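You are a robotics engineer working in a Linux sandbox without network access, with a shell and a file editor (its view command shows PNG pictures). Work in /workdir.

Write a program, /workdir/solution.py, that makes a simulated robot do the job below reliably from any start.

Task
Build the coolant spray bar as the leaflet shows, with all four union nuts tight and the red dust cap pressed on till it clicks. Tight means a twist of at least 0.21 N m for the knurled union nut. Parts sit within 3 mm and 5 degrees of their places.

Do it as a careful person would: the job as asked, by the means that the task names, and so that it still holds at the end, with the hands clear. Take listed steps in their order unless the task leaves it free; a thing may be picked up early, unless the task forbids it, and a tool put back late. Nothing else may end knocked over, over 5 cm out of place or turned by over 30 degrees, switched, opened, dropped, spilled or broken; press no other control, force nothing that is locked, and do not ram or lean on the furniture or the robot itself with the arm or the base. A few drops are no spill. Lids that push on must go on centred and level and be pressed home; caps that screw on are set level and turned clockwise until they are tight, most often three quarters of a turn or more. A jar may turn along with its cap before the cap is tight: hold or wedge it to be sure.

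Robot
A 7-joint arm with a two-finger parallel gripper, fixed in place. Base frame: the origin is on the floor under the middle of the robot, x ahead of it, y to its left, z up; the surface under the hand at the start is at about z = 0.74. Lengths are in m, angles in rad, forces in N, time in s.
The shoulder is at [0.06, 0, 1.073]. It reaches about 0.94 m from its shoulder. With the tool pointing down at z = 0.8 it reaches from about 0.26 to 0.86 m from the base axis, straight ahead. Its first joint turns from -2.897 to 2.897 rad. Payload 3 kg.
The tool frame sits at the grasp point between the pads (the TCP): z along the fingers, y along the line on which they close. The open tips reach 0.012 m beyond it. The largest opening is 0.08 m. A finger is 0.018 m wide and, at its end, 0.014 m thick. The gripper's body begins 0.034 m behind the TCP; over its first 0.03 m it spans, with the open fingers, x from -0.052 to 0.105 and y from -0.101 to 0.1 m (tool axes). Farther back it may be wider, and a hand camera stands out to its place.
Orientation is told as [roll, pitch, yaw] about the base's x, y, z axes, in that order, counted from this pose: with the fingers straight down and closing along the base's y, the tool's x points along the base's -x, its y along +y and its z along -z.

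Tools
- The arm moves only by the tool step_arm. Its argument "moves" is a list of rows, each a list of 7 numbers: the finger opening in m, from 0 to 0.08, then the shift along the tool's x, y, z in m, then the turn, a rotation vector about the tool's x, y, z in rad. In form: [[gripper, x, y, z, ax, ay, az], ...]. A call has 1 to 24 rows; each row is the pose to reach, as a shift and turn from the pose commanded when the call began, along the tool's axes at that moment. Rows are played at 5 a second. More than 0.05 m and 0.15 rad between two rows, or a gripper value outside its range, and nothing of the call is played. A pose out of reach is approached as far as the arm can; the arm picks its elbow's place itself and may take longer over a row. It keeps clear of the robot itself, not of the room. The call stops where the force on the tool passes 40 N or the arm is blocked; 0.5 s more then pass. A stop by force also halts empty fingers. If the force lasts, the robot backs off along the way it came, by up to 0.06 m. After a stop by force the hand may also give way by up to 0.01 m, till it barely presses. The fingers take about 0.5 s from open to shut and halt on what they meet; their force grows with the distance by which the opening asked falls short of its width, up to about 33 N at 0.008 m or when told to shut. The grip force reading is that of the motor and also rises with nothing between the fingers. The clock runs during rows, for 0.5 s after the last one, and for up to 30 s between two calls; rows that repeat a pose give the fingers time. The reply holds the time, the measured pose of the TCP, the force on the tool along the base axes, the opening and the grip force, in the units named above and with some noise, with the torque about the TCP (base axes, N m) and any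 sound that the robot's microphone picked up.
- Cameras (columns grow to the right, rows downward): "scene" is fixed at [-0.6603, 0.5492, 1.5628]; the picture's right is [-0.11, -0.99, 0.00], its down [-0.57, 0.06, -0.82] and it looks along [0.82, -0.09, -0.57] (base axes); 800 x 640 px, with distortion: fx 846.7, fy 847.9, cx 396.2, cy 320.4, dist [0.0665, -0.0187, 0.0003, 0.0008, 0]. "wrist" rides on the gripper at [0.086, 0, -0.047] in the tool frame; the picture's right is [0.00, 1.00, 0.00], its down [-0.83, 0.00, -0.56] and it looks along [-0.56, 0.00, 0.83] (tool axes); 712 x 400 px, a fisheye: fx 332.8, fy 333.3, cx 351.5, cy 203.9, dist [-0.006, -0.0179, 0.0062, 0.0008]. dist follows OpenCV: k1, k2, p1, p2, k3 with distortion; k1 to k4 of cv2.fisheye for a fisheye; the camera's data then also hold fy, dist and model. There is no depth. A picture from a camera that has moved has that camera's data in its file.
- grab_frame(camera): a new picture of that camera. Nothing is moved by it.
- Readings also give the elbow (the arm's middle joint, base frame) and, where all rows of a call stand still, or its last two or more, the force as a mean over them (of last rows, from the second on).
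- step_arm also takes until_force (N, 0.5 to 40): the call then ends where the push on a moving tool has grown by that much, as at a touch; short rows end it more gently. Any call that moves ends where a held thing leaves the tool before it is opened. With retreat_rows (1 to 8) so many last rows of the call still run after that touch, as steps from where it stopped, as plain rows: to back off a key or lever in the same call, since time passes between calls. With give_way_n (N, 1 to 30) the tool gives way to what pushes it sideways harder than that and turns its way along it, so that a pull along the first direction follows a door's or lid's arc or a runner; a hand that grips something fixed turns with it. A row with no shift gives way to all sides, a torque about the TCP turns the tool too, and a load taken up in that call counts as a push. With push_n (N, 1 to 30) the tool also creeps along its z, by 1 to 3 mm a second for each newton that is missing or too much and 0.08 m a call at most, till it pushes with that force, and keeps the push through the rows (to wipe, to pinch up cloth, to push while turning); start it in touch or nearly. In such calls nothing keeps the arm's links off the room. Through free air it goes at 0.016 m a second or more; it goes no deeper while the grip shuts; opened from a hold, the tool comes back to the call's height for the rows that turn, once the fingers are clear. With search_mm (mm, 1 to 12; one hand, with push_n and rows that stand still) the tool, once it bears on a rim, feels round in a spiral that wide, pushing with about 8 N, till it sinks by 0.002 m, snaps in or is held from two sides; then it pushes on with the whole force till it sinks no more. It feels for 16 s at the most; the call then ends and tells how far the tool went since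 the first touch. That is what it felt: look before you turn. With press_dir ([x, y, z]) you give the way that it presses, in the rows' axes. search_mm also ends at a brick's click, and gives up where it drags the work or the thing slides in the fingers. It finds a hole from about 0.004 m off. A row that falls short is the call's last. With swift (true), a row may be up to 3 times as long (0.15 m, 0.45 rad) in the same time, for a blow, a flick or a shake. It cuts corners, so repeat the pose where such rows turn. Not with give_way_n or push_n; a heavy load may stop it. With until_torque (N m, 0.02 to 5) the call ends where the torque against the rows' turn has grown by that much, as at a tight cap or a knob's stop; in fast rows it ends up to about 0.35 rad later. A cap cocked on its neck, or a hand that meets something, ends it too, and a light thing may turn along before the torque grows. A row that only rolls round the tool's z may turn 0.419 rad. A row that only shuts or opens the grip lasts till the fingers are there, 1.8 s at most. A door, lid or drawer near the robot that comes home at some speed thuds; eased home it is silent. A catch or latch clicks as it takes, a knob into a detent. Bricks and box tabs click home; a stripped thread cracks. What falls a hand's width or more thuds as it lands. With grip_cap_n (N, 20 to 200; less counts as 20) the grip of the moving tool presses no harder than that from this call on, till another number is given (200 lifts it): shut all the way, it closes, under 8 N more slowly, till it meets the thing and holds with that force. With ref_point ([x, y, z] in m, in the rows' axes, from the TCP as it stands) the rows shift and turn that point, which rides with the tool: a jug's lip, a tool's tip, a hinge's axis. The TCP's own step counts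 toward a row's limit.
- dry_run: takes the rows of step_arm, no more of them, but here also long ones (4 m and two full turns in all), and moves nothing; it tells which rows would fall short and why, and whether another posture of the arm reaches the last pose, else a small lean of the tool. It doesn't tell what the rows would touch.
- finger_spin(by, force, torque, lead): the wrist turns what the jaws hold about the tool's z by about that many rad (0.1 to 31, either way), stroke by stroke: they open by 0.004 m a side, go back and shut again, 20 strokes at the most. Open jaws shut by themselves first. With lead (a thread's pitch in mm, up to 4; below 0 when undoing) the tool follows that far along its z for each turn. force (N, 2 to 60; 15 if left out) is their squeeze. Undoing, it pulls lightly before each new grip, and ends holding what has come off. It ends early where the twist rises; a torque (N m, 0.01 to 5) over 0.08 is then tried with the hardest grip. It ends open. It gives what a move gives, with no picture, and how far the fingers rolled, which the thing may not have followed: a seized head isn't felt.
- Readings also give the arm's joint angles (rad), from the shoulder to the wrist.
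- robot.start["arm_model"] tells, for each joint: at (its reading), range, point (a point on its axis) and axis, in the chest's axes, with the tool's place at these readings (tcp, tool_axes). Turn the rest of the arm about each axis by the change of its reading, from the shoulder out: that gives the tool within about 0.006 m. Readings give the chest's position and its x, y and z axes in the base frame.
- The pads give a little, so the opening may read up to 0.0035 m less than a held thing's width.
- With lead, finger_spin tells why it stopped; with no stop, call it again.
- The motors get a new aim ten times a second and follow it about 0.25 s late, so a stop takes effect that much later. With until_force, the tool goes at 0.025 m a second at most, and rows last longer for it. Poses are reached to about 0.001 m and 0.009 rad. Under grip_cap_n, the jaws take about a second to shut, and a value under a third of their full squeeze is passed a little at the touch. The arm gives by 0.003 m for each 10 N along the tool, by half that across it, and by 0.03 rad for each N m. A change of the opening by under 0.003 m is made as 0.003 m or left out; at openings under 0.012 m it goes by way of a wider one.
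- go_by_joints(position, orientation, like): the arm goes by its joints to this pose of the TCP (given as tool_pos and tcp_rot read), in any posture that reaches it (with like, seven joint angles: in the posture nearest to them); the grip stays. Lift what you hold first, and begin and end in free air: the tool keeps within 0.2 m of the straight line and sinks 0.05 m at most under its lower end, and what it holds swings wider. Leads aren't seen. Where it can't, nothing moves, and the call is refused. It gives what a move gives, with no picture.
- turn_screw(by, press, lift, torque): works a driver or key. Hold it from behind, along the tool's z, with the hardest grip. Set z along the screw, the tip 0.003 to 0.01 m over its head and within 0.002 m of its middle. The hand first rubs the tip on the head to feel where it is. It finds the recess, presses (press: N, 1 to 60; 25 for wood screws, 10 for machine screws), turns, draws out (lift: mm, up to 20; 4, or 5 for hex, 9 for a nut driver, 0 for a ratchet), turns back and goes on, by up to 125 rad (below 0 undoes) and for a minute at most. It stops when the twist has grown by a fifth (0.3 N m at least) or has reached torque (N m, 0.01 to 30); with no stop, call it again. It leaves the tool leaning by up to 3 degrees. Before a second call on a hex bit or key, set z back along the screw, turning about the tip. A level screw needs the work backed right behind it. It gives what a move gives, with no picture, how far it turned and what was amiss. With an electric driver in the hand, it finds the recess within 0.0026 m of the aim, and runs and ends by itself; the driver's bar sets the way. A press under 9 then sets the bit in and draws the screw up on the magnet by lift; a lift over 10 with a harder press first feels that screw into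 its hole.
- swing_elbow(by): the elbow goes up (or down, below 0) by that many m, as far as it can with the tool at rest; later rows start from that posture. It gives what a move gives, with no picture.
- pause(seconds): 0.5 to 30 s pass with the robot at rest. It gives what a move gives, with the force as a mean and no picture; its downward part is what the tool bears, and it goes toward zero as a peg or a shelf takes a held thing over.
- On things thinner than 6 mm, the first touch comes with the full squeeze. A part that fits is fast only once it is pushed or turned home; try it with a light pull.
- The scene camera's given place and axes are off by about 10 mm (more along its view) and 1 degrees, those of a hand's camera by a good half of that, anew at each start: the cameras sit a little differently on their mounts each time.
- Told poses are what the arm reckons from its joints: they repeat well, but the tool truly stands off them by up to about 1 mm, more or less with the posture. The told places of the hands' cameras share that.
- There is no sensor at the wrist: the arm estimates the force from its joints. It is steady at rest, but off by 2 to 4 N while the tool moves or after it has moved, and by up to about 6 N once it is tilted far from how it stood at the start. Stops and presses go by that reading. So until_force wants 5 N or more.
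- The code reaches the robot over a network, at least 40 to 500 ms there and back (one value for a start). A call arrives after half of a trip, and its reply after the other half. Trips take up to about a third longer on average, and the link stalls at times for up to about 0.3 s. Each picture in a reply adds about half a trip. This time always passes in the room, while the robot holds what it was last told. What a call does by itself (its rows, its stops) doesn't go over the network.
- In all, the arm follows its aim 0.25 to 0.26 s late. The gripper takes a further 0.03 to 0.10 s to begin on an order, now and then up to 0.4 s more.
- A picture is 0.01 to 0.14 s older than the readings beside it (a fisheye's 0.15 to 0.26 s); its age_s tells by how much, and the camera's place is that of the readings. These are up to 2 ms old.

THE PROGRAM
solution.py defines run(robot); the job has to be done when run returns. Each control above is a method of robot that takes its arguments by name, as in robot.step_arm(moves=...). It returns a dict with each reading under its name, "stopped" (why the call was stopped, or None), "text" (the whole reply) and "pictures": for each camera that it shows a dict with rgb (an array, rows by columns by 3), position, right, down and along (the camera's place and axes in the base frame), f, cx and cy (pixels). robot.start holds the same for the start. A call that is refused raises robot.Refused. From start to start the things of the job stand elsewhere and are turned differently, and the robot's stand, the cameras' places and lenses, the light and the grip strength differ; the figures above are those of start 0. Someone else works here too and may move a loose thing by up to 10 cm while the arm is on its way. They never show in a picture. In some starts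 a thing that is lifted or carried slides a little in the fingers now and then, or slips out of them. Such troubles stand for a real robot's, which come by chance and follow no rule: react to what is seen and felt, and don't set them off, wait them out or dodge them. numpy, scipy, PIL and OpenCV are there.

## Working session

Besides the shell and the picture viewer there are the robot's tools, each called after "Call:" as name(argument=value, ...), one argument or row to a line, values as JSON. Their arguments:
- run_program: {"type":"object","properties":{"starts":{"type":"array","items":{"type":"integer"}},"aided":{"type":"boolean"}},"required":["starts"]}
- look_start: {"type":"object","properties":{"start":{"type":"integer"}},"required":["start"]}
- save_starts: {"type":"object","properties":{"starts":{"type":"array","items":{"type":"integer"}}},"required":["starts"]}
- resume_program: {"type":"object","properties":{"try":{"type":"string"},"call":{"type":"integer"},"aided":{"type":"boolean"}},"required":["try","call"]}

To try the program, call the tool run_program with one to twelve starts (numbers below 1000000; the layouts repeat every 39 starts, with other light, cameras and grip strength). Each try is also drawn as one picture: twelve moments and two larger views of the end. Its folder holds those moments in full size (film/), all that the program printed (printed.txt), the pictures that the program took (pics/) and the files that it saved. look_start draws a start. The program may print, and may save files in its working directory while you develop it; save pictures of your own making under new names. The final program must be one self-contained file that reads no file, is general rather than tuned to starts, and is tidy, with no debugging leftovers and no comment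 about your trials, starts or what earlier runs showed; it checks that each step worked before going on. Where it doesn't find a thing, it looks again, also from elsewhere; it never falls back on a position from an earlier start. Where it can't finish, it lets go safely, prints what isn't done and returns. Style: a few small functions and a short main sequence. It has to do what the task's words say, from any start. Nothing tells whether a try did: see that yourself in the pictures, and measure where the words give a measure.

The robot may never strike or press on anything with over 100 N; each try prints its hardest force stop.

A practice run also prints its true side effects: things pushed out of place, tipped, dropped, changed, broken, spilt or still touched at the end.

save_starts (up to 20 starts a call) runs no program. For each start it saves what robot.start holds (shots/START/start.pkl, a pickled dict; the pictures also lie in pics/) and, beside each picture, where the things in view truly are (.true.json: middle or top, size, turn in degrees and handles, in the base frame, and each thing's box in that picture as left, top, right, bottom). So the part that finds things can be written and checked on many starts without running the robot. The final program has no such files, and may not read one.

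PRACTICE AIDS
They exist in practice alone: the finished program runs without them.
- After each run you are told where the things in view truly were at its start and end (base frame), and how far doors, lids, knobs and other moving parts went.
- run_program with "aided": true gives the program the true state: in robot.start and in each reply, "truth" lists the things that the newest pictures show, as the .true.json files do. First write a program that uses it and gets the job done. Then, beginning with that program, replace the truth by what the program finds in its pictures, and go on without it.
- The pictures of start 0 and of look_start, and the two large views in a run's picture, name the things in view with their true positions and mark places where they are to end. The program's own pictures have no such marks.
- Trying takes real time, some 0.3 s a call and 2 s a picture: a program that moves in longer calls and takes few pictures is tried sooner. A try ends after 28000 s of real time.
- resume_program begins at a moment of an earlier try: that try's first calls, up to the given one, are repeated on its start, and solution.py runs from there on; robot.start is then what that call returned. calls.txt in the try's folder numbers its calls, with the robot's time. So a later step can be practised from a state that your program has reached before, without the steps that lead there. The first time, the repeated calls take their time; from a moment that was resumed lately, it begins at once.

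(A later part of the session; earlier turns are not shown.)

```bash
cd /workdir; cat src/j_steps.py src/k_main.py
```

```text
# ---------------------------------------------------------------- handling a part

def above(arm, stance, opening):
    """The stance lifted till the hand and its load are over all that may lie loose."""
    return raised(stance, max(0.02, -headroom(stance[None], opening, [arm.held.cloud] if arm.held else [])[0]))


def refit(view, part):
    """The resting part, moved a little to where the view shows it."""
    tilt, azimuth = np.arccos(np.clip(part.axis[2], -1, 1)), np.arctan2(part.axis[1], part.axis[0])

    def pose_of(x):
        return rest_pose(part.kind, part.floor - part.sunk, *x, tilt)

    place = align([view], part.outline, pose_of, [*part.middle[:2], azimuth], [MM, MM, 0.05], (6, 4, 3, 2))
    return weigh([view], Part(part.kind, pose_of(place), part.sunk))


def find_in_hand(view, held):
    """The held part, in the tool frame, as the view shows it; it may have slid down or turned between the pads.

    One view tells little about distance and lean, so the simplest change that explains the picture is preferred."""
    known = held_pose(hold_of(held.pose) * [1, 0, 1, 1])
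    pivot = to_world(known, UP * np.clip(to_local(known, 0.003 * UP)[2], *WAIST[held.kind]))
    across, down = unit(np.cross([0, 1, 0], pivot - CAMERA[0])), unit(-view.tool[1][2] * [1, 0, 1])
    down = down if abs(down @ across) > 0.35 else across

    def moved(way, slide, aside, lean):
        pose = compose((pivot + slide * way + [0, aside, 0], about(1, lean)), (known[0] - pivot, known[1]))
        return Part(held.kind, compose(view.tool, pose))

    def fit(way, start, give=0.002):
        x = align([view], held.outline, lambda x: moved(way, *x).pose, start, [MM, 0.3 * MM, give], (4, 3, 2, 2))
        return weigh([view], moved(way, *x))

    def likeliest(leans, count):
        starts = grid(np.arange(-3, 15) * MM, [0], np.radians(leans))
        return sorted(starts, key=lambda x: best_shift([view], moved(down, *x), np.zeros((1, 3)))[0])[-count:]

    fits = [(0, moved(across, 0, 0, 0))] + [(part.evidence, part) for part in [fit(across, np.zeros(3))]]
    fits += [(0.8 * part.evidence - 2, part) for part in (fit(down, x) for x in likeliest([0], 3))]
    if max(part.fit for _, part in fits) < 0.36:
        turned = (fit(down, x, 0.1) for x in likeliest(range(-56, 57, 7), 4))
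        fits += [(0.5 * part.evidence - 2, part) for part in turned]
    best = max(fits, key=lambda entry: entry[0])[1]
    return Part(held.kind, relative(view.tool, best.pose), fit=best.fit)


def pick(arm, bench, move):
    """Checks that the part is still there, takes it and lifts it."""
    part, arm.opening = move.part, WIDE_OPEN
    travel(arm, bench, above(arm, move.pick, WIDE_OPEN))
    seen = refit(arm.look().without([other.cloud for other in bench.loose if other is not part]), part)
    bench.loose.remove(part)
    if seen.fit < 0.2 or np.linalg.norm(seen.middle - part.middle) > 0.004:
        inspect(arm, bench, part.middle[:2])
        raise Trouble(f"the {part.kind} is not where it was")
    stance = stance_of(*compose(seen.pose, relative(rest_like(part, seen), (move.pick[:3], attitude(move.pick[3:])))))
    stance[5] = move.pick[5] + (stance[5] - move.pick[5] + np.pi) % (2 * np.pi) - np.pi
    arm.grip(move.width + PLAY)
    top = raised(stance, arm.stance[2] - stance[2])
    arm.settle(top, 0.0006)
    arm.lower(stance[2] + 0.008, 9, 0.004)
    if arm.lower(stance[2], 7) < 0.002:
        arm.grip(0.0)
    if arm.opening or not (0.005 if move.floor else move.width - 0.0025) < arm.width < move.width + 0.0025:
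        arm.grip(move.width + PLAY)
        arm.shift(UP * (top[2] - arm.stance[2]))
        arm.snags.append(move.pick)
        inspect(arm, bench, part.middle[:2])
        raise Trouble(f"the fingers missed the {part.kind}")
    arm.held = Part(part.kind, relative(arm.pose, seen.pose))
    if arm.shift(0.02 * UP, 0.005):
        raise Trouble(f"the {part.kind} did not come up")


def rest_like(part, other):
    """The part's pose, spun about its axis to be most like the other's."""
    spin = other.pose[1].T @ part.pose[1]
    return part.pose[0], part.pose[1] @ about(2, -np.arctan2(spin[1, 0] - spin[0, 1], spin[0, 0] + spin[1, 1]))


def put_down(arm, bench, stance, floor):
    """Lowers the held part to the floor under the stance and lets go of it."""
    top = above(arm, stance, arm.width)
    travel(arm, bench, top)
    spot = to_world(arm.pose, arm.held.middle)[:2]
    height = arm.stance[2] - (headroom(arm.stance[None], arm.width, [arm.held.cloud])[0] + LOOSE_TOP - floor) + 0.0007
    arm.lower(height + 0.008, 9, 0.004)
    arm.lower(height, 6)
    let_go(arm, top[2] - height)
    inspect(arm, bench, spot)


def let_go(arm, lift):
    arm.grip(arm.width + PLAY)
    arm.held = None
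    arm.shift(UP * lift, 0.008)
    arm.opening = WIDE_OPEN


def locate_port(view, bench, port):
    """How far this view puts the port from its noted place; the arm's reckoning is a little off in every posture."""
    view = view.without([part.cloud for part in bench.fitted])

    def pose_of(x):
        return bench.bar[0] + x[:3], about(2, x[3]) @ bench.bar[1]

    pose = pose_of(align([view], bar_outline, pose_of, np.zeros(4), [0.3 * MM] * 3 + [0.002], (6, 4, 3, 2)))
    hits = edge_hits([view], bar_outline, pose)
    if hits.sum() < 0.2 * len(hits):
        raise BarMoved("the bar is not where it was")
    return to_world(pose, PORTS[port]) - to_world(bench.bar, PORTS[port])


def locate_seated(view, part, shift, spread):
    """How far the view puts the seated part from its noted place, and how well it fits there (0 to 1)."""
    def pose_of(x):
        return part.pose[0] + x, part.pose[1]

    found = align([view], part.outline, pose_of, shift, np.multiply(spread, MM), (5, 3, 2, 2))
    fit = weigh([view], Part(part.kind, pose_of(found), part.sunk)).fit
    return found, fit * (np.linalg.norm(found - shift) < 0.002)


def is_seated(arm, bench, part, port):
    """Whether the part sits at the port: plainly in one view, or fairly in views from three sides."""
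    views, fits = [], []
    for _ in range(3):
        near = np.linalg.norm(arm.pose[0] - part.middle) < 0.08 and not views
        views.append(arm.look() if near else look_at(arm, bench, part.middle, 0.14, views))
        fits.append(locate_seated(views[-1], part, locate_port(views[-1], bench, port), (0.4, 0.4, 1))[1])
        if fits[-1] > 0.44:
            return True
    return min(fits) > 0.34


def find_perched(arm, bench, kind, port):
    """Looks for a part that has missed its seat, or jumped from it, and is still on top of the port."""
    seat = seated(bench, kind, port)
    views = look_round(arm, bench, seat.middle, 0.14)
    floors = seat.pose[0][2] + np.arange(0, ENTRY[kind] - SEAT[kind] + MM, 0.004)
    parts = [identify(views, [kind], seat.middle[:2], floors, leaning) for leaning in (False, True)]
    bench.loose += sorted((part for part in parts if part.fit > 0.33), key=lambda part: part.evidence)[-1:]


def take_aim(arm, bench, port):
    """The stance that seats the held part, from a look at it and at the port."""
    view, kind = arm.look(), arm.held.kind
    held = arm.held = find_in_hand(view, arm.held)
    view = view.without([to_world(arm.pose, held.cloud)])
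    shift = locate_port(view, bench, port)
    if kind in ("nut", "cap"):
        found, fit = locate_seated(view, bench.stacks[port][1], shift, (0.4, 0.4, 0.05))
        shift = found if fit > 0.33 else shift
    stance = stances_for(seated(bench, kind, port).pose[0] + shift, [arm.stance[5]], 0, hold_of(held.pose))[0]
    stance[5] = arm.stance[5]
    if room_for(arm, bench, raised(stance, 0.002)[None], arm.width + PLAY, bench.stacks[port])[0][0] < 0:
        raise Trouble(f"the {kind} has slid too far in the fingers")
    return stance


def insert(arm, bench, move, port):
    """Brings the held part over the port and lowers it to its seat, feeling for the hole where it has to."""
    kind = move.part.kind
    depth = ENTRY["cap" if (kind, port) == ("nut", 0) else kind] - SEAT[kind]
    travel(arm, bench, raised(move.place, depth + 0.014))
    for _ in range(3):
        seat = take_aim(arm, bench, port)
        hover, before = raised(seat, depth + 0.007), arm.stance
        arm.settle(hover, 0.00035)
        if np.linalg.norm((hover - before) * [1, 1, 0, 0.03, 0.03, 0]) < 0.002:
            break
    height = seat[2] + (0.006 if kind == "cap" else 0.0005)
    left = arm.lower(height, 6)
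    if left > 0.0018:
        arm.play(np.zeros((3, 3)), push_n=6, search_mm=3.5, press_dir=(-UP @ arm.pose[1]).tolist())
        left = arm.lower(height, 6)
    if left > 0.0018:
        arm.snags.append(move.place)
        raise Trouble(f"the {kind} does not go in")
    let_go(arm, 0.035)


def hover_upright(arm, bench, port, stance):
    """Goes over the stance at the port and corrects it by a look."""
    travel(arm, bench, raised(stance, 0.035))
    stance[:2] += locate_port(arm.look(), bench, port)[:2]
    arm.settle(raised(stance, 0.035), 0.0005)


def spin_range(arm, bench, port):
    """The stance at the nut from which the hand has most room to turn clockwise, and how far it may turn."""
    step, top = np.radians(5), to_world(bench.bar, PORTS[port])
    stances = stances_for(top + UP * 0.0165, np.arange(72) * step, 0, np.zeros(4))
    stances = stances[np.argsort(-stances[:, 5])]
    costs = strain(arm, bench, stances, WIDTH["nut"], bench.stacks[port])
    costs += np.cos(stances[:, 5] - place_of(bench.bar)[2] + np.pi / 2) ** 2
    for count in (22, 16, 10):
        sums = np.lib.stride_tricks.sliding_window_view(costs, count + 1).sum(1)
        if np.isfinite(sums.min()):
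            return stances[sums.argmin()], count * step
    raise Trouble("there is no room to turn the nut")


def wind(arm, yaw, **guards):
    """Turns the hand clockwise to the yaw, following the thread; tells whether a rise in the twist ended it."""
    angles = np.linspace(0, yaw - arm.stance[5], 16)[1:, None]
    stopped = arm.play(angles * UP * 0.0003, angles * UP, **guards)
    if stopped and "torque" not in stopped:
        raise Trouble("the hand was stopped while turning the nut")
    return bool(stopped)


def stroke(arm, start, sweep):
    """Turns the nut with the hardest grip and goes back open; tells whether the twist passed the mark for tight."""
    arm.settle(start, 0.0007)
    arm.grip(0.0)
    tight = wind(arm, start[5] - sweep, until_torque=1.1 * NUT_TORQUE)
    if tight:
        wind(arm, start[5] - sweep)
    arm.grip(WIDTH["nut"] + PLAY)
    arm.follow([start])
    return tight


def tighten(arm, bench, kind, port):
    """Runs the nut down, and turns on for a good while after the twist has passed the mark."""
    arm.opening, strokes = WIDTH["nut"] + PLAY, []
    start, sweep = spin_range(arm, bench, port)
    hover_upright(arm, bench, port, start)
    if arm.lower(start[2], 8, 0.003) > 0.002:
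        raise Trouble("the fingers cannot get round the nut")
    while len(strokes) * sweep < (42 if sum(strokes[-6:]) >= 4 else 70):
        strokes.append(stroke(arm, start, sweep))
    let_go(arm, 0.04)
    nut = seated(bench, kind, port, THREAD)
    if sum(strokes[-8:]) < 3 or not is_seated(arm, bench, nut, port):
        raise Trouble("the nut does not get tight")
    bench.stacks[port][2] = nut


def press(arm, bench, kind, port):
    """Presses on the cap with the closed fingertips, harder and harder, and listens for the click."""
    arm.opening, cap = 0.0, bench.stacks[port][-1]
    stances = stances_for(cap.pose[0] + UP * (cap.shape.height + FINGERTIP), ALL_ROUND, 0, np.zeros(4))
    stance = stances[strain(arm, bench, stances, 0.0, bench.stacks[port]).argmin()]
    hover_upright(arm, bench, port, stance)
    arm.lower(stance[2] + 0.003, 6)
    for _ in range(20):
        if arm.shift(-0.0015 * UP, 0.0003) or arm.reply["contact_force"][2] > (12 if arm.clicked else 28):
            break
    arm.shift(UP * 0.06, 0.008)
    arm.grip(WIDE_OPEN)
    if not (arm.clicked and is_seated(arm, bench, cap, port)):
        raise Trouble("the cap does not click")


def berth_for(bench, home):
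    """The pose near home, with a free way to it, that brings the bar's ports well within reach; the least move."""
    rim, options = box_skin(-PLATE_SIZE * [500, 500, -1000], PLATE_SIZE * [500, 500, 1000], 8), []
    for length, aside, spin in grid([0.015, 0.025, 0.035, 0.044], np.radians([0, -20, 20, -40, 40]), np.radians([0, -12, 12, -24, 24])):
        pose = home[0] - about(2, bearing_of(home[0]) + aside)[:, 0] * length, about(2, spin) @ home[1]
        way = np.array([to_world((bench.bar[0] + share * (pose[0] - bench.bar[0]), about(2, share * spin) @ home[1]), rim)
                        for share in (0.33, 0.67, 1)])
        crowding = 0.008 - bench.gaps(way, ["bar"], 0.008).min()
        beyond = max(reach_of(to_world(pose, PORTS)).max() - 0.775, 0)
        options.append((10 * beyond + 30 * crowding + length + 0.1 * abs(spin), pose))
    return min(options, key=lambda option: option[0])[1]


def drag_bar(arm, bench, berth):
    """Takes the bar by its middle and slides it to the berth."""
    arm.opening = 0.06
    stances = stances_for(bench.bar[0] + UP * 0.032, place_of(bench.bar)[2] + np.array([0, np.pi]), 0, np.zeros(4))
    gap, joint_room = room_for(arm, bench, stances, arm.opening)
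    if gap.max() < 0.002:
        raise Trouble("there is no room to take hold of the bar")
    stance = stances[np.argmax(joint_room * (gap >= 0.002))]
    travel(arm, bench, raised(stance, 0.06))
    arm.settle(raised(stance, 0.06), 0.001)
    if arm.lower(stance[2], 9, 0.004) < 0.003:
        arm.grip(0.0)
        shares = np.linspace(0, 1, 17)[1:, None]
        twist = Rotation.from_matrix(berth[1] @ bench.bar[1].T).as_rotvec()
        arm.play(shares * (berth[0] - bench.bar[0]) * [1, 1, 0] + 0.003 * UP, shares * twist)
        arm.lower(stance[2] - 0.001, 6)
        bench.move_bar(berth)
    let_go(arm, 0.07)

# ---------------------------------------------------------------- the job

def place(arm, bench, kind, port):
    """Seats a part of the kind at the port, after any moves that this needs first."""
    arm.clicked = False
    if kind == "nut" and not is_seated(arm, bench, bench.stacks[port][-1], port):
        raise Trouble(f"the {bench.stacks[port][-1].kind} does not stand upright")
    for _ in range(4):
        take_stock(arm, bench, [kind])
        move = next_move(arm, bench, kind, port)
        if not move:
            bench.loose = [part for part in bench.loose if part.kind != kind]
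            break
        pick(arm, bench, move)
        if move.floor:
            put_down(arm, bench, move.place, move.floor)
            continue
        insert(arm, bench, move, port)
        bench.stacks[port].append(seated(bench, kind, port))
        if not is_seated(arm, bench, bench.stacks[port][-1], port):
            raise Trouble(f"the {kind} is not seated")
        return
    raise Trouble(f"there is no {kind} that can be taken")


def prepare(arm, bench, *_):
    """Finds everything, and draws the bar nearer if a port is out of reach."""
    survey(arm, bench)
    take_stock(arm, bench, WIDTH)
    bench.home = bench.home or bench.bar
    for _ in range(2):
        if reach_of(to_world(bench.bar, PORTS)).max() > 0.792 and not any(bench.stacks):
            drag_bar(arm, bench, berth_for(bench, bench.home))
            survey(arm, bench)


STEPS = ([(prepare, "body", 0), (place, "valve", 0)] + [(place, "strainer", port) for port in (1, 2, 3)]
         + [(place, "tail", 0)] + [(place, "jet", port) for port in (1, 2, 3)]
         + [(action, "nut", port) for action in (place, tighten) for port in range(4)]
         + [(place, "cap", 0), (press, "cap", 0)])


def steps_left(bench):
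    return [step for step in STEPS if step not in bench.done]


def back_off(arm, bench):
    """Lifts the hand and lays down whatever is in the fingers."""
    if not arm.held and arm.opening < arm.width - 0.003:
        arm.grip(min(arm.width + PLAY, WIDE_OPEN))
    arm.shift(UP * max(0.88 - arm.stance[2], 0.01), 0.008)
    if arm.held and arm.width > 0.005:
        floor, x, y = next(free_spots(bench, arm.stance[:2]))
        stances = stances_for([x, y, floor + 0.02], ALL_ROUND, 0, np.zeros(4))
        put_down(arm, bench, stances[strain(arm, bench, stances, arm.width).argmin()], floor)
    arm.held, arm.opening = None, WIDE_OPEN


def review(arm, bench, port):
    """Notes which of the port's parts are really in place, from the top down."""
    stack = bench.stacks[port]
    captive = 3 * ((place, "nut", port) in bench.done)
    while True:
        for kind in STACKS[port][len(stack):][:1]:
            if is_missing(bench, kind):
                find_perched(arm, bench, kind, port)
        if len(stack) <= captive or bench.perched(port) or is_seated(arm, bench, stack[-1], port):
            break
        bench.done.discard((place, stack.pop().kind, port))
    bench.done |= {(place, part.kind, port) for part in stack}


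def work(arm, bench):
    """Does the steps in their order; a step that goes wrong is tried again, a few times."""
    failures, upset = Counter(), None
    while steps_left(bench) and max(failures.values(), default=0) < 6:
        action, kind, port = step = steps_left(bench)[0]
        try:
            if upset is not None:
                back_off(arm, bench)
                if action is not prepare:
                    review(arm, bench, upset)
                upset = None
            else:
                action(arm, bench, kind, port)
                bench.done.add(step)
        except (Trouble, arm.robot.Refused) as trouble:
            print(f"port {port + 1}: {trouble}")
            failures[step] += 1
            upset = port
            if isinstance(trouble, BarMoved):
                bench.done.discard(STEPS[0])


def run(robot):
    arm, bench = Arm(robot), Bench()
    work(arm, bench)
    with suppress(Trouble, robot.Refused):
        back_off(arm, bench)
    arm.opening = WIDE_OPEN
    arm.shift(UP * 0.08)
    for action, kind, port in steps_left(bench):
        print(f"not done: {action.__name__} the {kind} (port {port + 1})")
```

```bash
cd /workdir; cat src/b_shape.py src/c_view.py src/d_big.py src/e_part.py
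```

```text
# ---------------------------------------------------------------- shapes

# Half sections (radius, height in mm) of the turned parts: round the outside from foot to top, then back inside.
INSERT = [(0, 0), (5.8, 0.5), (6.1, 13), (8.8, 13), (8.8, 22), (6, 22), (5.4, 17.6), (0, 17.6)]
FLANGE = [(0, 0), (4.5, 0), (4.5, 3.6), (9, 3.6), (9, 6.3), (6, 6.3)]
SECTIONS = {
    "port": [(10.9, -14), (10.9, -1), (9.9, 0), (6.7, 0), (6.2, -14)],
    "valve": INSERT,
    "strainer": INSERT,
    "tail": FLANGE + [(6, 38), (4.9, 43), (3.8, 43), (3.8, 10), (0, 10)],
    "jet": FLANGE + [(6, 20.3), (3.15, 24.35), (0, 24.35)],
    "nut": [(12, 0), (14, 0), (14, 4), (15, 4), (15, 18.2), (11.1, 23), (6.5, 23), (6.5, 20.2), (12, 20.2)],
    "cap": [(6.3, 0), (8.7, 0), (8.7, 1.5), (8.1, 1.5), (7.7, 18), (0, 18), (0, 16), (6.3, 16)],
}


def polygon_edges(corners, spacing=0.006):
    points, tangents = [], []
    for a, b in zip(corners, np.roll(corners, -1, 0)):
        count = int(np.linalg.norm(b - a) / spacing)
        points.append(np.linspace(a, b, count + 2)[1:-1])
        tangents.append(np.tile(unit(b - a), (count, 1)))
    return np.vstack(points), np.vstack(tangents)


def top_edges(size):
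    return polygon_edges(np.array([[-1, -1, 2], [1, -1, 2], [1, 1, 2], [-1, 1, 2]]) * size / 2)


def board_outline(eye):
    return top_edges(BOARD_SIZE)


def leaflet_outline(eye):
    return polygon_edges(np.array([[-0.5, 0, 0], [0.5, 0, 0], [0.5, 1, 1], [-0.5, 1, 1]]) * LEAFLET_SIZE, 0.012)


def sight_lines(points, eye):
    return points[:, None] + unit(eye - points)[:, None] * np.geomspace(0.7, 60, 36)[:, None] * MM


def revolve(profile, angles):
    return np.stack([profile[:, 0] * np.cos(angles), profile[:, 0] * np.sin(angles), profile[:, 1]], 1)


class Turned:
    """A solid of revolution about its z axis, with the edges that it shows to an eye."""

    def __init__(self, section):
        self.section = np.array(section) * MM
        self.radius, self.height = self.section.max(0)
        sides = unit(np.roll(self.section, -1, 0) - self.section)
        sharp = ((sides * np.roll(sides, 1, 0)).sum(1) < 0.9) & (self.section[:, 0] > 0)
        counts = (self.section[sharp, 0] * 2 * np.pi / (1.5 * MM)).astype(int)
        angles = np.concatenate([np.linspace(0, 2 * np.pi, count, endpoint=False) for count in counts])
        self.rims = (revolve(np.repeat(self.section[sharp], counts, 0), angles),
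                     np.c_[-np.sin(angles), np.cos(angles), 0 * angles])
        profile, slopes = polygon_edges(self.section, 1.2 * MM)
        self.flanks = profile[slopes[:, 1] > 0.1], slopes[slopes[:, 1] > 0.1]
        self.solid = np.zeros((1000, 200), np.uint8)
        cv2.fillPoly(self.solid, [np.int32(self.section * 1e4 + [0, 200.5])], 1)
        self.solid = cv2.erode(self.solid, np.ones((3, 3)))

    def lowest(self, tilt):
        return (self.section @ [-abs(np.sin(tilt)), np.cos(tilt)]).min()

    def contains(self, points):
        radius = np.clip(np.hypot(points[..., 0], points[..., 1]) * 1e4 + 0.5, 0, 199)
        return self.solid[np.clip(points[..., 2] * 1e4 + 200.5, 0, 999).astype(int), radius.astype(int)] > 0

    def __call__(self, eye):
        profile, slopes = self.flanks
        graze = (profile[:, 0] + slopes[:, 0] / slopes[:, 1] * (eye[2] - profile[:, 1])) / np.hypot(*eye[:2])
        profile, slopes, graze = (a[abs(graze) < 1] for a in (profile, slopes, graze))
        sides = [np.arctan2(eye[1], eye[0]) + sign * np.arccos(graze) for sign in (-1, 1)]
        points, tangents = map(np.vstack, zip(self.rims, *[(revolve(profile, a), revolve(slopes, a)) for a in sides]))
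        shown = ~self.contains(sight_lines(points, eye)).any(1)
        return points[shown], tangents[shown]


SHAPES = {kind: Turned(section) for kind, section in SECTIONS.items()}


def bar_outline(eye):
    pieces = [top_edges(BLOCK_SIZE), top_edges(PLATE_SIZE)]
    for port in PORTS:
        points, tangents = SHAPES["port"](eye - port)
        pieces.append((points + port, tangents))
    points, tangents = map(np.vstack, zip(*pieces))
    lines = sight_lines(points, eye)
    hidden = (abs(lines) < BLOCK_SIZE * [0.5, 0.5, 1]).all(2).any(1)
    return points[~hidden], tangents[~hidden]

# ---------------------------------------------------------------- pictures

class View:
    """A wrist picture, balanced on the green bench, with its camera."""

    def __init__(self, picture, tool, opening, mount):
        self.focal = np.array([picture["f"], picture["fy"]])
        self.centre = np.array([picture["cx"], picture["cy"]])
        self.lens = np.r_[picture["dist"][::-1], 1.0]
        self.tool = tool
        self.set_mount(mount)
        self.read_colours(picture["rgb"].astype(np.float32))
        self.mask_fingers(opening)

    def set_mount(self, mount):
        self.pose = compose(compose(self.tool, CAMERA), (mount[:3], turn(mount[3:])))

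    def read_colours(self, rgb):
        green = rgb[..., 1] > 1.1 * np.maximum(rgb[..., 0], rgb[..., 2]) + 3
        bench = np.median(rgb[green], 0) if green.sum() > 2000 else np.array([125, 150, 125])
        self.image = (rgb * np.array([123, 150, 128]) / bench).astype(np.float32)
        red, self.light, blue = np.moveaxis(cv2.GaussianBlur(self.image, (0, 0), 0.9) + 6, 2, 0)
        red, blue = np.log(red / self.light), np.log(blue / self.light)
        grey = (abs(red) < 0.16) & (abs(blue) < 0.2)
        self.colour = {"green": (red < -0.09) & (blue < -0.06),
                       "blue": (blue > 0.2) & (red < -0.1),
                       "deep blue": (blue > 0.35) & (red < -0.25),
                       "brass": (red > 0.02) & (red < 0.45) & (blue < -0.25),
                       "red": (red > 0.45) & (blue > -0.4)}
        self.colour["plain"] = grey & ~self.colour["green"]
        self.colour["dark"] = self.colour["plain"] & (self.light < 135)
        self.colour["pale"] = self.colour["plain"] & (self.light > 135)
        smooth = np.sqrt(cv2.GaussianBlur(self.image, (0, 0), 0.8) + 6)
        gx, gy = (cv2.Sobel(smooth, -1, *d, scale=1 / 8) for d in ((1, 0), (0, 1)))
        xx, yy, xy = (gx * gx).sum(2), (gy * gy).sum(2), (gx * gy).sum(2)
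        self.grain = np.dstack([xx - yy, 2 * xy]) / (xx + yy + 0.04)[..., None]
        self.soft_grain = cv2.GaussianBlur(self.grain, (0, 0), 1.2)

    def mask_fingers(self, opening):
        rows, columns = np.indices(self.light.shape)
        self.clear = np.hypot(columns - self.centre[0], rows - self.centre[1]) < 340
        self.clear[:3], self.clear[-3:] = False, False
        boxes = [(grid(*zip(low, high)) * MM + [0, opening / 2, 0]) * [1, side, 1]
                 for low, high in FINGER for side in (-1, 1)]
        self.clear &= ~self.covered([to_world(self.tool, box) for box in boxes])

    def covered(self, clouds):
        """The pixels that these clouds of points cover."""
        mask = np.zeros(self.light.shape, np.uint8)
        for points in clouds:
            ahead = points[unit(to_local(self.pose, points))[:, 2] > 0.1]
            if len(ahead):
                cv2.fillConvexPoly(mask, cv2.convexHull(np.int32(self.project(ahead).round())), 1)
        return cv2.dilate(mask, np.ones((5, 5))) > 0

    def without(self, clouds):
        view = copy(self)
        view.clear = self.clear & ~self.covered(clouds)
        return view

    def project(self, points):
        p = to_local(self.pose, points)
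        radius = np.hypot(p[..., 0], p[..., 1]) + 1e-12
        angle = np.minimum(np.arctan2(radius, p[..., 2]), 1.5)
        scale = angle * np.polyval(self.lens, angle ** 2) / radius
        return p[..., :2] * scale[..., None] * self.focal + self.centre

    def on_plane(self, pixels, height):
        p = (pixels - self.centre) / self.focal
        angle = radius = np.linalg.norm(p, axis=-1, keepdims=True) + 1e-12
        for _ in range(6):
            angle = radius / np.polyval(self.lens, angle ** 2)
        ray = np.concatenate([p * np.sin(angle) / radius, np.cos(angle)], -1) @ self.pose[1].T
        return self.pose[0] + ray * (height - self.pose[0][2]) / np.minimum(ray[..., 2:], -1e-3)

    def normals(self, points, tangents):
        pixels = self.project(points)
        along = unit(self.project(points + 1e-4 * tangents) - pixels)
        return pixels, along[..., ::-1] * [-1, 1]


def sample(image, pixels, how=cv2.INTER_LINEAR):
    """The image's values at the pixels, zero outside."""
    table = np.float32(pixels).reshape(len(pixels), -1, 2)
    values = cv2.remap(np.asarray(image, np.float32), table, None, how)
    return values.reshape(pixels.shape[:-1] + image.shape[2:])


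def agreement(grain, pixels, normals):
    """1 where the picture has an edge across the normal, 0 where it is plain."""
    x, y = normals[..., 0], normals[..., 1]
    grain = sample(grain, pixels)
    return grain[..., 0] * (x * x - y * y) + grain[..., 1] * 2 * x * y


def nearest_edges(view, pixels, normals, reach):
    """Offsets along the normals to the nearest clear edges, and their weights."""
    steps = np.arange(-reach - 1, reach + 1.1, 0.5)
    lines = pixels[:, None] + normals[:, None] * steps[:, None]
    aside = normals[:, None, ::-1] * [1, -1]
    profile = sum(sample(view.image, lines + k * aside, cv2.INTER_CUBIC) for k in (-1, 0, 1)) / 3
    slope = np.linalg.norm(profile[:, 2:] - profile[:, :-2], axis=2)
    before, here, after, steps = slope[:, :-2], slope[:, 1:-1], slope[:, 2:], steps[2:-2]
    strength = np.maximum(agreement(view.grain, lines[:, 2:-2], normals[:, None]), 0)
    merit = ((here > before) & (here >= after)) * strength * here ** 0.3
    merit = merit * np.exp(-(steps / reach) ** 2 * 1.5)
    best = np.arange(len(pixels)), merit.argmax(1)
    bend = np.minimum(before[best] - 2 * here[best] + after[best], -1e-6)
    offsets = steps[best[1]] + np.clip(0.25 * (before[best] - after[best]) / bend, -0.5, 0.5)
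    return offsets, strength[best] * (merit[best] > 0)


def find_outline(view, outline, pose, reach):
    """The outline's points in sight, with the pixel, normal and weight of each one's edge."""
    points, tangents = outline(to_local(pose, view.pose[0]))
    pixels, normals = view.normals(to_world(pose, points), tangents @ pose[1].T)
    seen = sample(view.clear, pixels) > 0.9 if len(points) else np.zeros(0, bool)
    if not seen.any():
        return points[seen], pixels[seen], normals[seen], np.zeros(0), np.zeros(0)
    points, pixels, normals = points[seen], pixels[seen], normals[seen]
    offsets, weights = nearest_edges(view, pixels, normals, reach)
    return points, pixels + normals * offsets[:, None], normals, weights, offsets


def edge_hits(views, outline, pose):
    """For each outline point in sight, how well an edge in the picture lies on it (0 to 1)."""
    found = [find_outline(view, outline, pose, 2) for view in views]
    return np.concatenate([weights * np.exp(-(offsets / 1.2) ** 2) for *_, weights, offsets in found])


def align(views, outline, pose_of, start, spread, reaches=(5, 3, 2, 2)):
    """The parameters for pose_of, near start, that lay the outline on the pictures' edges."""
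    x, nudges = np.array(start, float), 1e-5 * np.eye(len(start))
    for reach in reaches:
        pose = pose_of(x)
        found = [find_outline(view, outline, pose, reach) for view in views]
        weights = np.concatenate([f[3] for f in found])

        def misses(y):
            pose = pose_of(y)
            return np.concatenate([((view.project(to_world(pose, points)) - edges) * normals).sum(1)
                                   for view, (points, edges, normals, *_) in zip(views, found)])

        miss = misses(x)
        slopes = np.stack([(misses(x + nudge) - miss) / 1e-5 for nudge in nudges], 1)
        prior, step = np.diag(1 / np.square(spread)), np.zeros(len(x))
        for _ in range(6):
            trust = slopes.T * weights / (1 + ((miss + slopes @ step) / (0.3 * reach)) ** 2)
            step = -np.linalg.solve(trust @ slopes + prior, trust @ miss + prior @ (x - start))
        x = x + step
    pose_of(x)
    return x


# ---------------------------------------------------------------- the bar, the boards and the leaflet

CELL = 0.004
MAP_CORNER = np.array([-0.3, -1.0])
MAP_SHAPE = (350, 500)
MAP_PLACES = (MAP_CORNER + CELL * grid(*map(np.arange, MAP_SHAPE))).reshape(*MAP_SHAPE, 2)


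def map_at(chart, places):
    return sample(chart, ((places - MAP_CORNER) / CELL)[..., ::-1])


def top_view(views, masks, height):
    """A map of the share of views whose mask is set there, the closer views counting more."""
    places = np.dstack([MAP_PLACES, np.broadcast_to(BENCH + height, MAP_SHAPE)])
    shown, seen = 0, 0
    for view, mask in zip(views, masks):
        pixels = view.project(places)
        weight = sample(view.clear, pixels) / np.square(places - view.pose[0]).sum(2)
        shown, seen = shown + weight * sample(mask, pixels), seen + weight
    return np.float32(shown / (seen + 1e-6))


def colour_map(views, colour, height):
    return top_view(views, [view.colour[colour] for view in views], height)


def find_rectangles(inside, outside, size, count):
    """The best places (x, y, yaw) for rectangles that are filled with one map and ringed by the other."""
    half = int((np.hypot(*size[:2]) / 2 + 0.02) / CELL)
    offsets = CELL * grid(*[np.arange(-half, half + 1)] * 2)
    yaws, scores = np.radians(np.arange(0, 180, 3)), []
    for yaw in yaws:
        beyond = (abs(offsets @ about(2, yaw)[:2, :2]) - size[:2] / 2).max(1).reshape(2 * half + 1, -1)
        masks = beyond < 0, (beyond > 0) & (beyond < 0.02)
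        scores.append(sum(cv2.filter2D(image, -1, np.float32(mask / mask.sum()))
                          for image, mask in zip((inside, outside), masks)))
    best, turns, found = np.max(scores, 0), np.argmax(scores, 0), []
    for _ in range(count):
        cell = np.unravel_index(best.argmax(), MAP_SHAPE)
        found.append([*(MAP_CORNER + CELL * np.array(cell)), yaws[turns[cell]]])
        cv2.circle(best, (int(cell[1]), int(cell[0])), int(max(0.05, 0.8 * size[1]) / CELL), 0, -1)
    return found


def fit_flat(views, outline, guess, reaches=(12, 8, 5, 3, 2, 2)):
    """Fits a thing that rests on the bench; gives its (x, y, yaw) and how well it fits (0 to 1)."""
    place = align(views, outline, lambda x: flat_pose(*x), guess, [0.01, 0.01, 0.1], reaches)
    hits = edge_hits(views, outline, flat_pose(*place))
    return place, hits.sum() / (len(hits) + 20)


def calibrate(views, guesses, mount):
    """Fits the bar together with the camera's mount on the hand; gives the bar's pose, the mount and the fit."""
    def pose_of(x):
        for view in views:
            view.set_mount(x[4:])
        return np.array([x[0], x[1], BENCH + x[3]]), about(2, x[2])

    spread = [0.02, 0.02, 0.1, MM] + [0.004, 0.004, 0.01] + [0.01] * 3
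    fits = [align(views, bar_outline, pose_of, np.r_[guess, 0, mount], spread, (20, 14, 10, 7, 5, 3, 2, 2))
            for guess in guesses]
    merits = [edge_hits(views, bar_outline, pose_of(x)).mean() for x in fits]
    best = fits[np.nanargmax(merits + [-1]) % len(fits)]
    return pose_of(best), best[4:], np.nanmax(merits + [0])


def bar_guesses(views):
    other = top_view(views, [~view.colour["green"] for view in views], 0.02)
    return find_rectangles(other, colour_map(views, "green", 0.02), PLATE_SIZE, 3)


def both_ways(place):
    return [place, np.add(place, [0, 0, np.pi])]


def find_boards(views):
    dark, green = (colour_map(views, colour, BOARD_SIZE[2]) for colour in ("dark", "green"))
    fits = [fit_flat(views, board_outline, guess) for guess in find_rectangles(dark, green, BOARD_SIZE, 4)]
    return sorted(fits, key=lambda fit: -fit[1])[:2]


def find_leaflet(views):
    pale, green = (colour_map(views, colour, 0.0) for colour in ("pale", "green"))
    strip = np.array([LEAFLET_SIZE[0], 0.03])
    fits = []
    for x, y, yaw in find_rectangles(pale, green, strip, 5):
        yaw += np.pi * (about(2, yaw)[:2, 1] @ [x, y] < 0)
        foot = to_world(flat_pose(x, y, yaw), np.array([0, -strip[1] / 2, 0]))
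        fits.append(fit_flat(views, leaflet_outline, [*foot[:2], yaw], (20, 12, 8, 5, 3, 2)))
    return max(fits, key=lambda fit: fit[1])


def find_bench_top(views):
    """A map of how far each place lies inside the green bench's edge."""
    green = cv2.morphologyEx(np.uint8(colour_map(views, "green", 0.0) > 0.6), cv2.MORPH_OPEN, np.ones((5, 5)))
    _, labels, sizes, _ = cv2.connectedComponentsWithStats(green)
    large = (sizes[:, -1] > 0.1 * green.sum())[labels] & (green > 0)
    top = cv2.fillConvexPoly(np.zeros_like(green), cv2.convexHull(cv2.findNonZero(np.uint8(large))), 1)
    return CELL * cv2.distanceTransform(top, cv2.DIST_L2, 5)

# ---------------------------------------------------------------- the small parts

KINDS = {"blue": ["strainer"], "brass": ["jet", "nut"], "red": ["cap"], "plain": ["valve", "tail", "nut"]}
LYING = {"valve": 76, "strainer": 76, "tail": 96, "jet": 102, "nut": 90, "cap": 90}
GOOD_FIT = 0.28
STEM = {"valve": 0.013, "strainer": 0.013, "tail": 0.004, "jet": 0.004, "nut": 0, "cap": 0}


@dataclass(eq=False)
class Part:
    kind: str
    pose: tuple
    sunk: float = 0.0
    fit: float = 0.0
    evidence: float = 0.0

    @property
    def shape(self):
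        return SHAPES[self.kind]

    @property
    def size(self):
        return [2 * self.shape.radius, self.shape.height]

    @property
    def axis(self):
        return self.pose[1][:, 2]

    @property
    def middle(self):
        return self.pose[0] + self.axis * self.shape.height / 2

    @property
    def floor(self):
        """The height of the surface round the part."""
        return self.pose[0][2] + self.shape.lowest(np.arccos(np.clip(self.axis[2], -1, 1))) + self.sunk

    @property
    def cloud(self):
        return to_world(self.pose, self.shape.rims[0])

    def holds(self, spot):
        """Whether the spot, seen from above, lies on the part."""
        points = np.c_[np.tile(spot, (9, 1)), self.middle[2] + np.linspace(-0.02, 0.02, 9)]
        return distance_to(points, self.pose, self.size).min() < -MM

    def outline(self, eye):
        points, tangents = self.shape(eye)
        shown = points[:, 2] > self.sunk - 1e-4
        return points[shown], tangents[shown]


def rest_pose(kind, floor, x, y, azimuth, tilt):
    """The pose of a part that touches the floor, its middle over (x, y) and its top tilted towards the azimuth."""
    shape, rotation = SHAPES[kind], about(2, azimuth) @ about(1, tilt)
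    return np.array([x, y, floor - shape.lowest(tilt)]) - rotation[:, 2] * [1, 1, 0] * shape.height / 2, rotation


def postures(kind, floor, leaning):
    """The ways (floor, depth in a hole, azimuth, tilt) in which a part may rest on the floor."""
    tilts = np.radians([12, 28, 45, 65, 115, 135, 155] if leaning else [LYING[kind]])
    ways = [(floor, 0, *angles) for angles in grid(ALL_ROUND, tilts)]
    if not leaning:
        ways += [(floor, 0, 0, 0), (floor, 0, 0, np.pi)]
        ways += [(floor - STEM[kind], STEM[kind], 0, 0)] * bool(floor > BENCH and STEM[kind])
    return ways


def best_shift(views, part, shifts):
    """How well the best of the shifts lays the part's outline on the pictures, and that shift."""
    merit = 0
    for view in views:
        points, tangents = part.outline(to_local(part.pose, view.pose[0]))
        pixels, normals = view.normals(to_world(part.pose, points[::2]), tangents[::2] @ part.pose[1].T)
        moves = view.project(part.middle + shifts) - view.project(part.middle)
        seen = sample(view.clear, pixels)
        merit = merit + (agreement(view.soft_grain, pixels + moves[:, None], normals) - 0.15) @ seen
    return merit.max(), shifts[merit.argmax()]


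def colour_shares(views, clouds):
    """For each view, the shares of the parts' colours among the pixels that the clouds cover."""
    shares = []
    for view in views:
        inside = view.covered(clouds) & view.clear
        shares.append([(view.colour[colour] & inside).sum() / (inside.sum() + 1) for colour in KINDS])
    return np.array(shares)


def weigh(views, part):
    """Notes how well the part fits (0 to 1) and how much it explains, letting each picture be a little off."""
    def pose_of(shift):
        return part.pose[0] + shift, part.pose[1]

    hits = [edge_hits([view], part.outline, pose_of(
        align([view], part.outline, pose_of, np.zeros(3), [0.15 * MM] * 3, (3, 2)))) for view in views]
    shares = colour_shares(views, [part.cloud[part.shape.rims[0][:, 2] > part.sunk - 1e-4]]).mean(0)
    right_colour = part.kind in list(KINDS.values())[np.argmax([*shares[:-1], 0.13])]
    expected = [0.7 * len(part.outline(to_local(part.pose, view.pose[0]))[0]) for view in views]
    part.fit = right_colour * np.prod([h.sum() / max(len(h), n) for h, n in zip(hits, expected)]) ** (1 / len(views))
    part.evidence = right_colour * (np.concatenate(hits) - 0.25).sum()
    return part


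def identify(views, kinds, spot, floors, leaning=False):
    """The part, of one of the kinds, that best explains the pictures of the spot."""
    shifts, rough, fitted = grid(*[np.arange(-8, 9) * MM] * 2, [0]), [], []
    for kind in kinds:
        for floor, sunk, azimuth, tilt in (way for floor in floors for way in postures(kind, floor, leaning)):
            part = Part(kind, rest_pose(kind, floor, *spot, azimuth, tilt), sunk)
            merit, shift = best_shift(views, part, shifts)
            rough.append((merit, part, [floor, *(spot + shift[:2]), azimuth, tilt]))
    for _, part, start in sorted(rough, key=lambda entry: -entry[0])[:6]:
        spread = [MM, 0.003, 0.003, 0.3, 0.2] if leaning else [0.2 * MM, 0.003, 0.003, 0.2, 1e-4]
        place = align(views, part.outline, lambda x: rest_pose(part.kind, *x), start, spread, (4, 3, 2))
        part.pose = rest_pose(part.kind, *(place if leaning else [start[0], *place[1:4], start[4]]))
        fitted.append(weigh(views, part))
    return max(fitted, key=lambda part: part.evidence)
```

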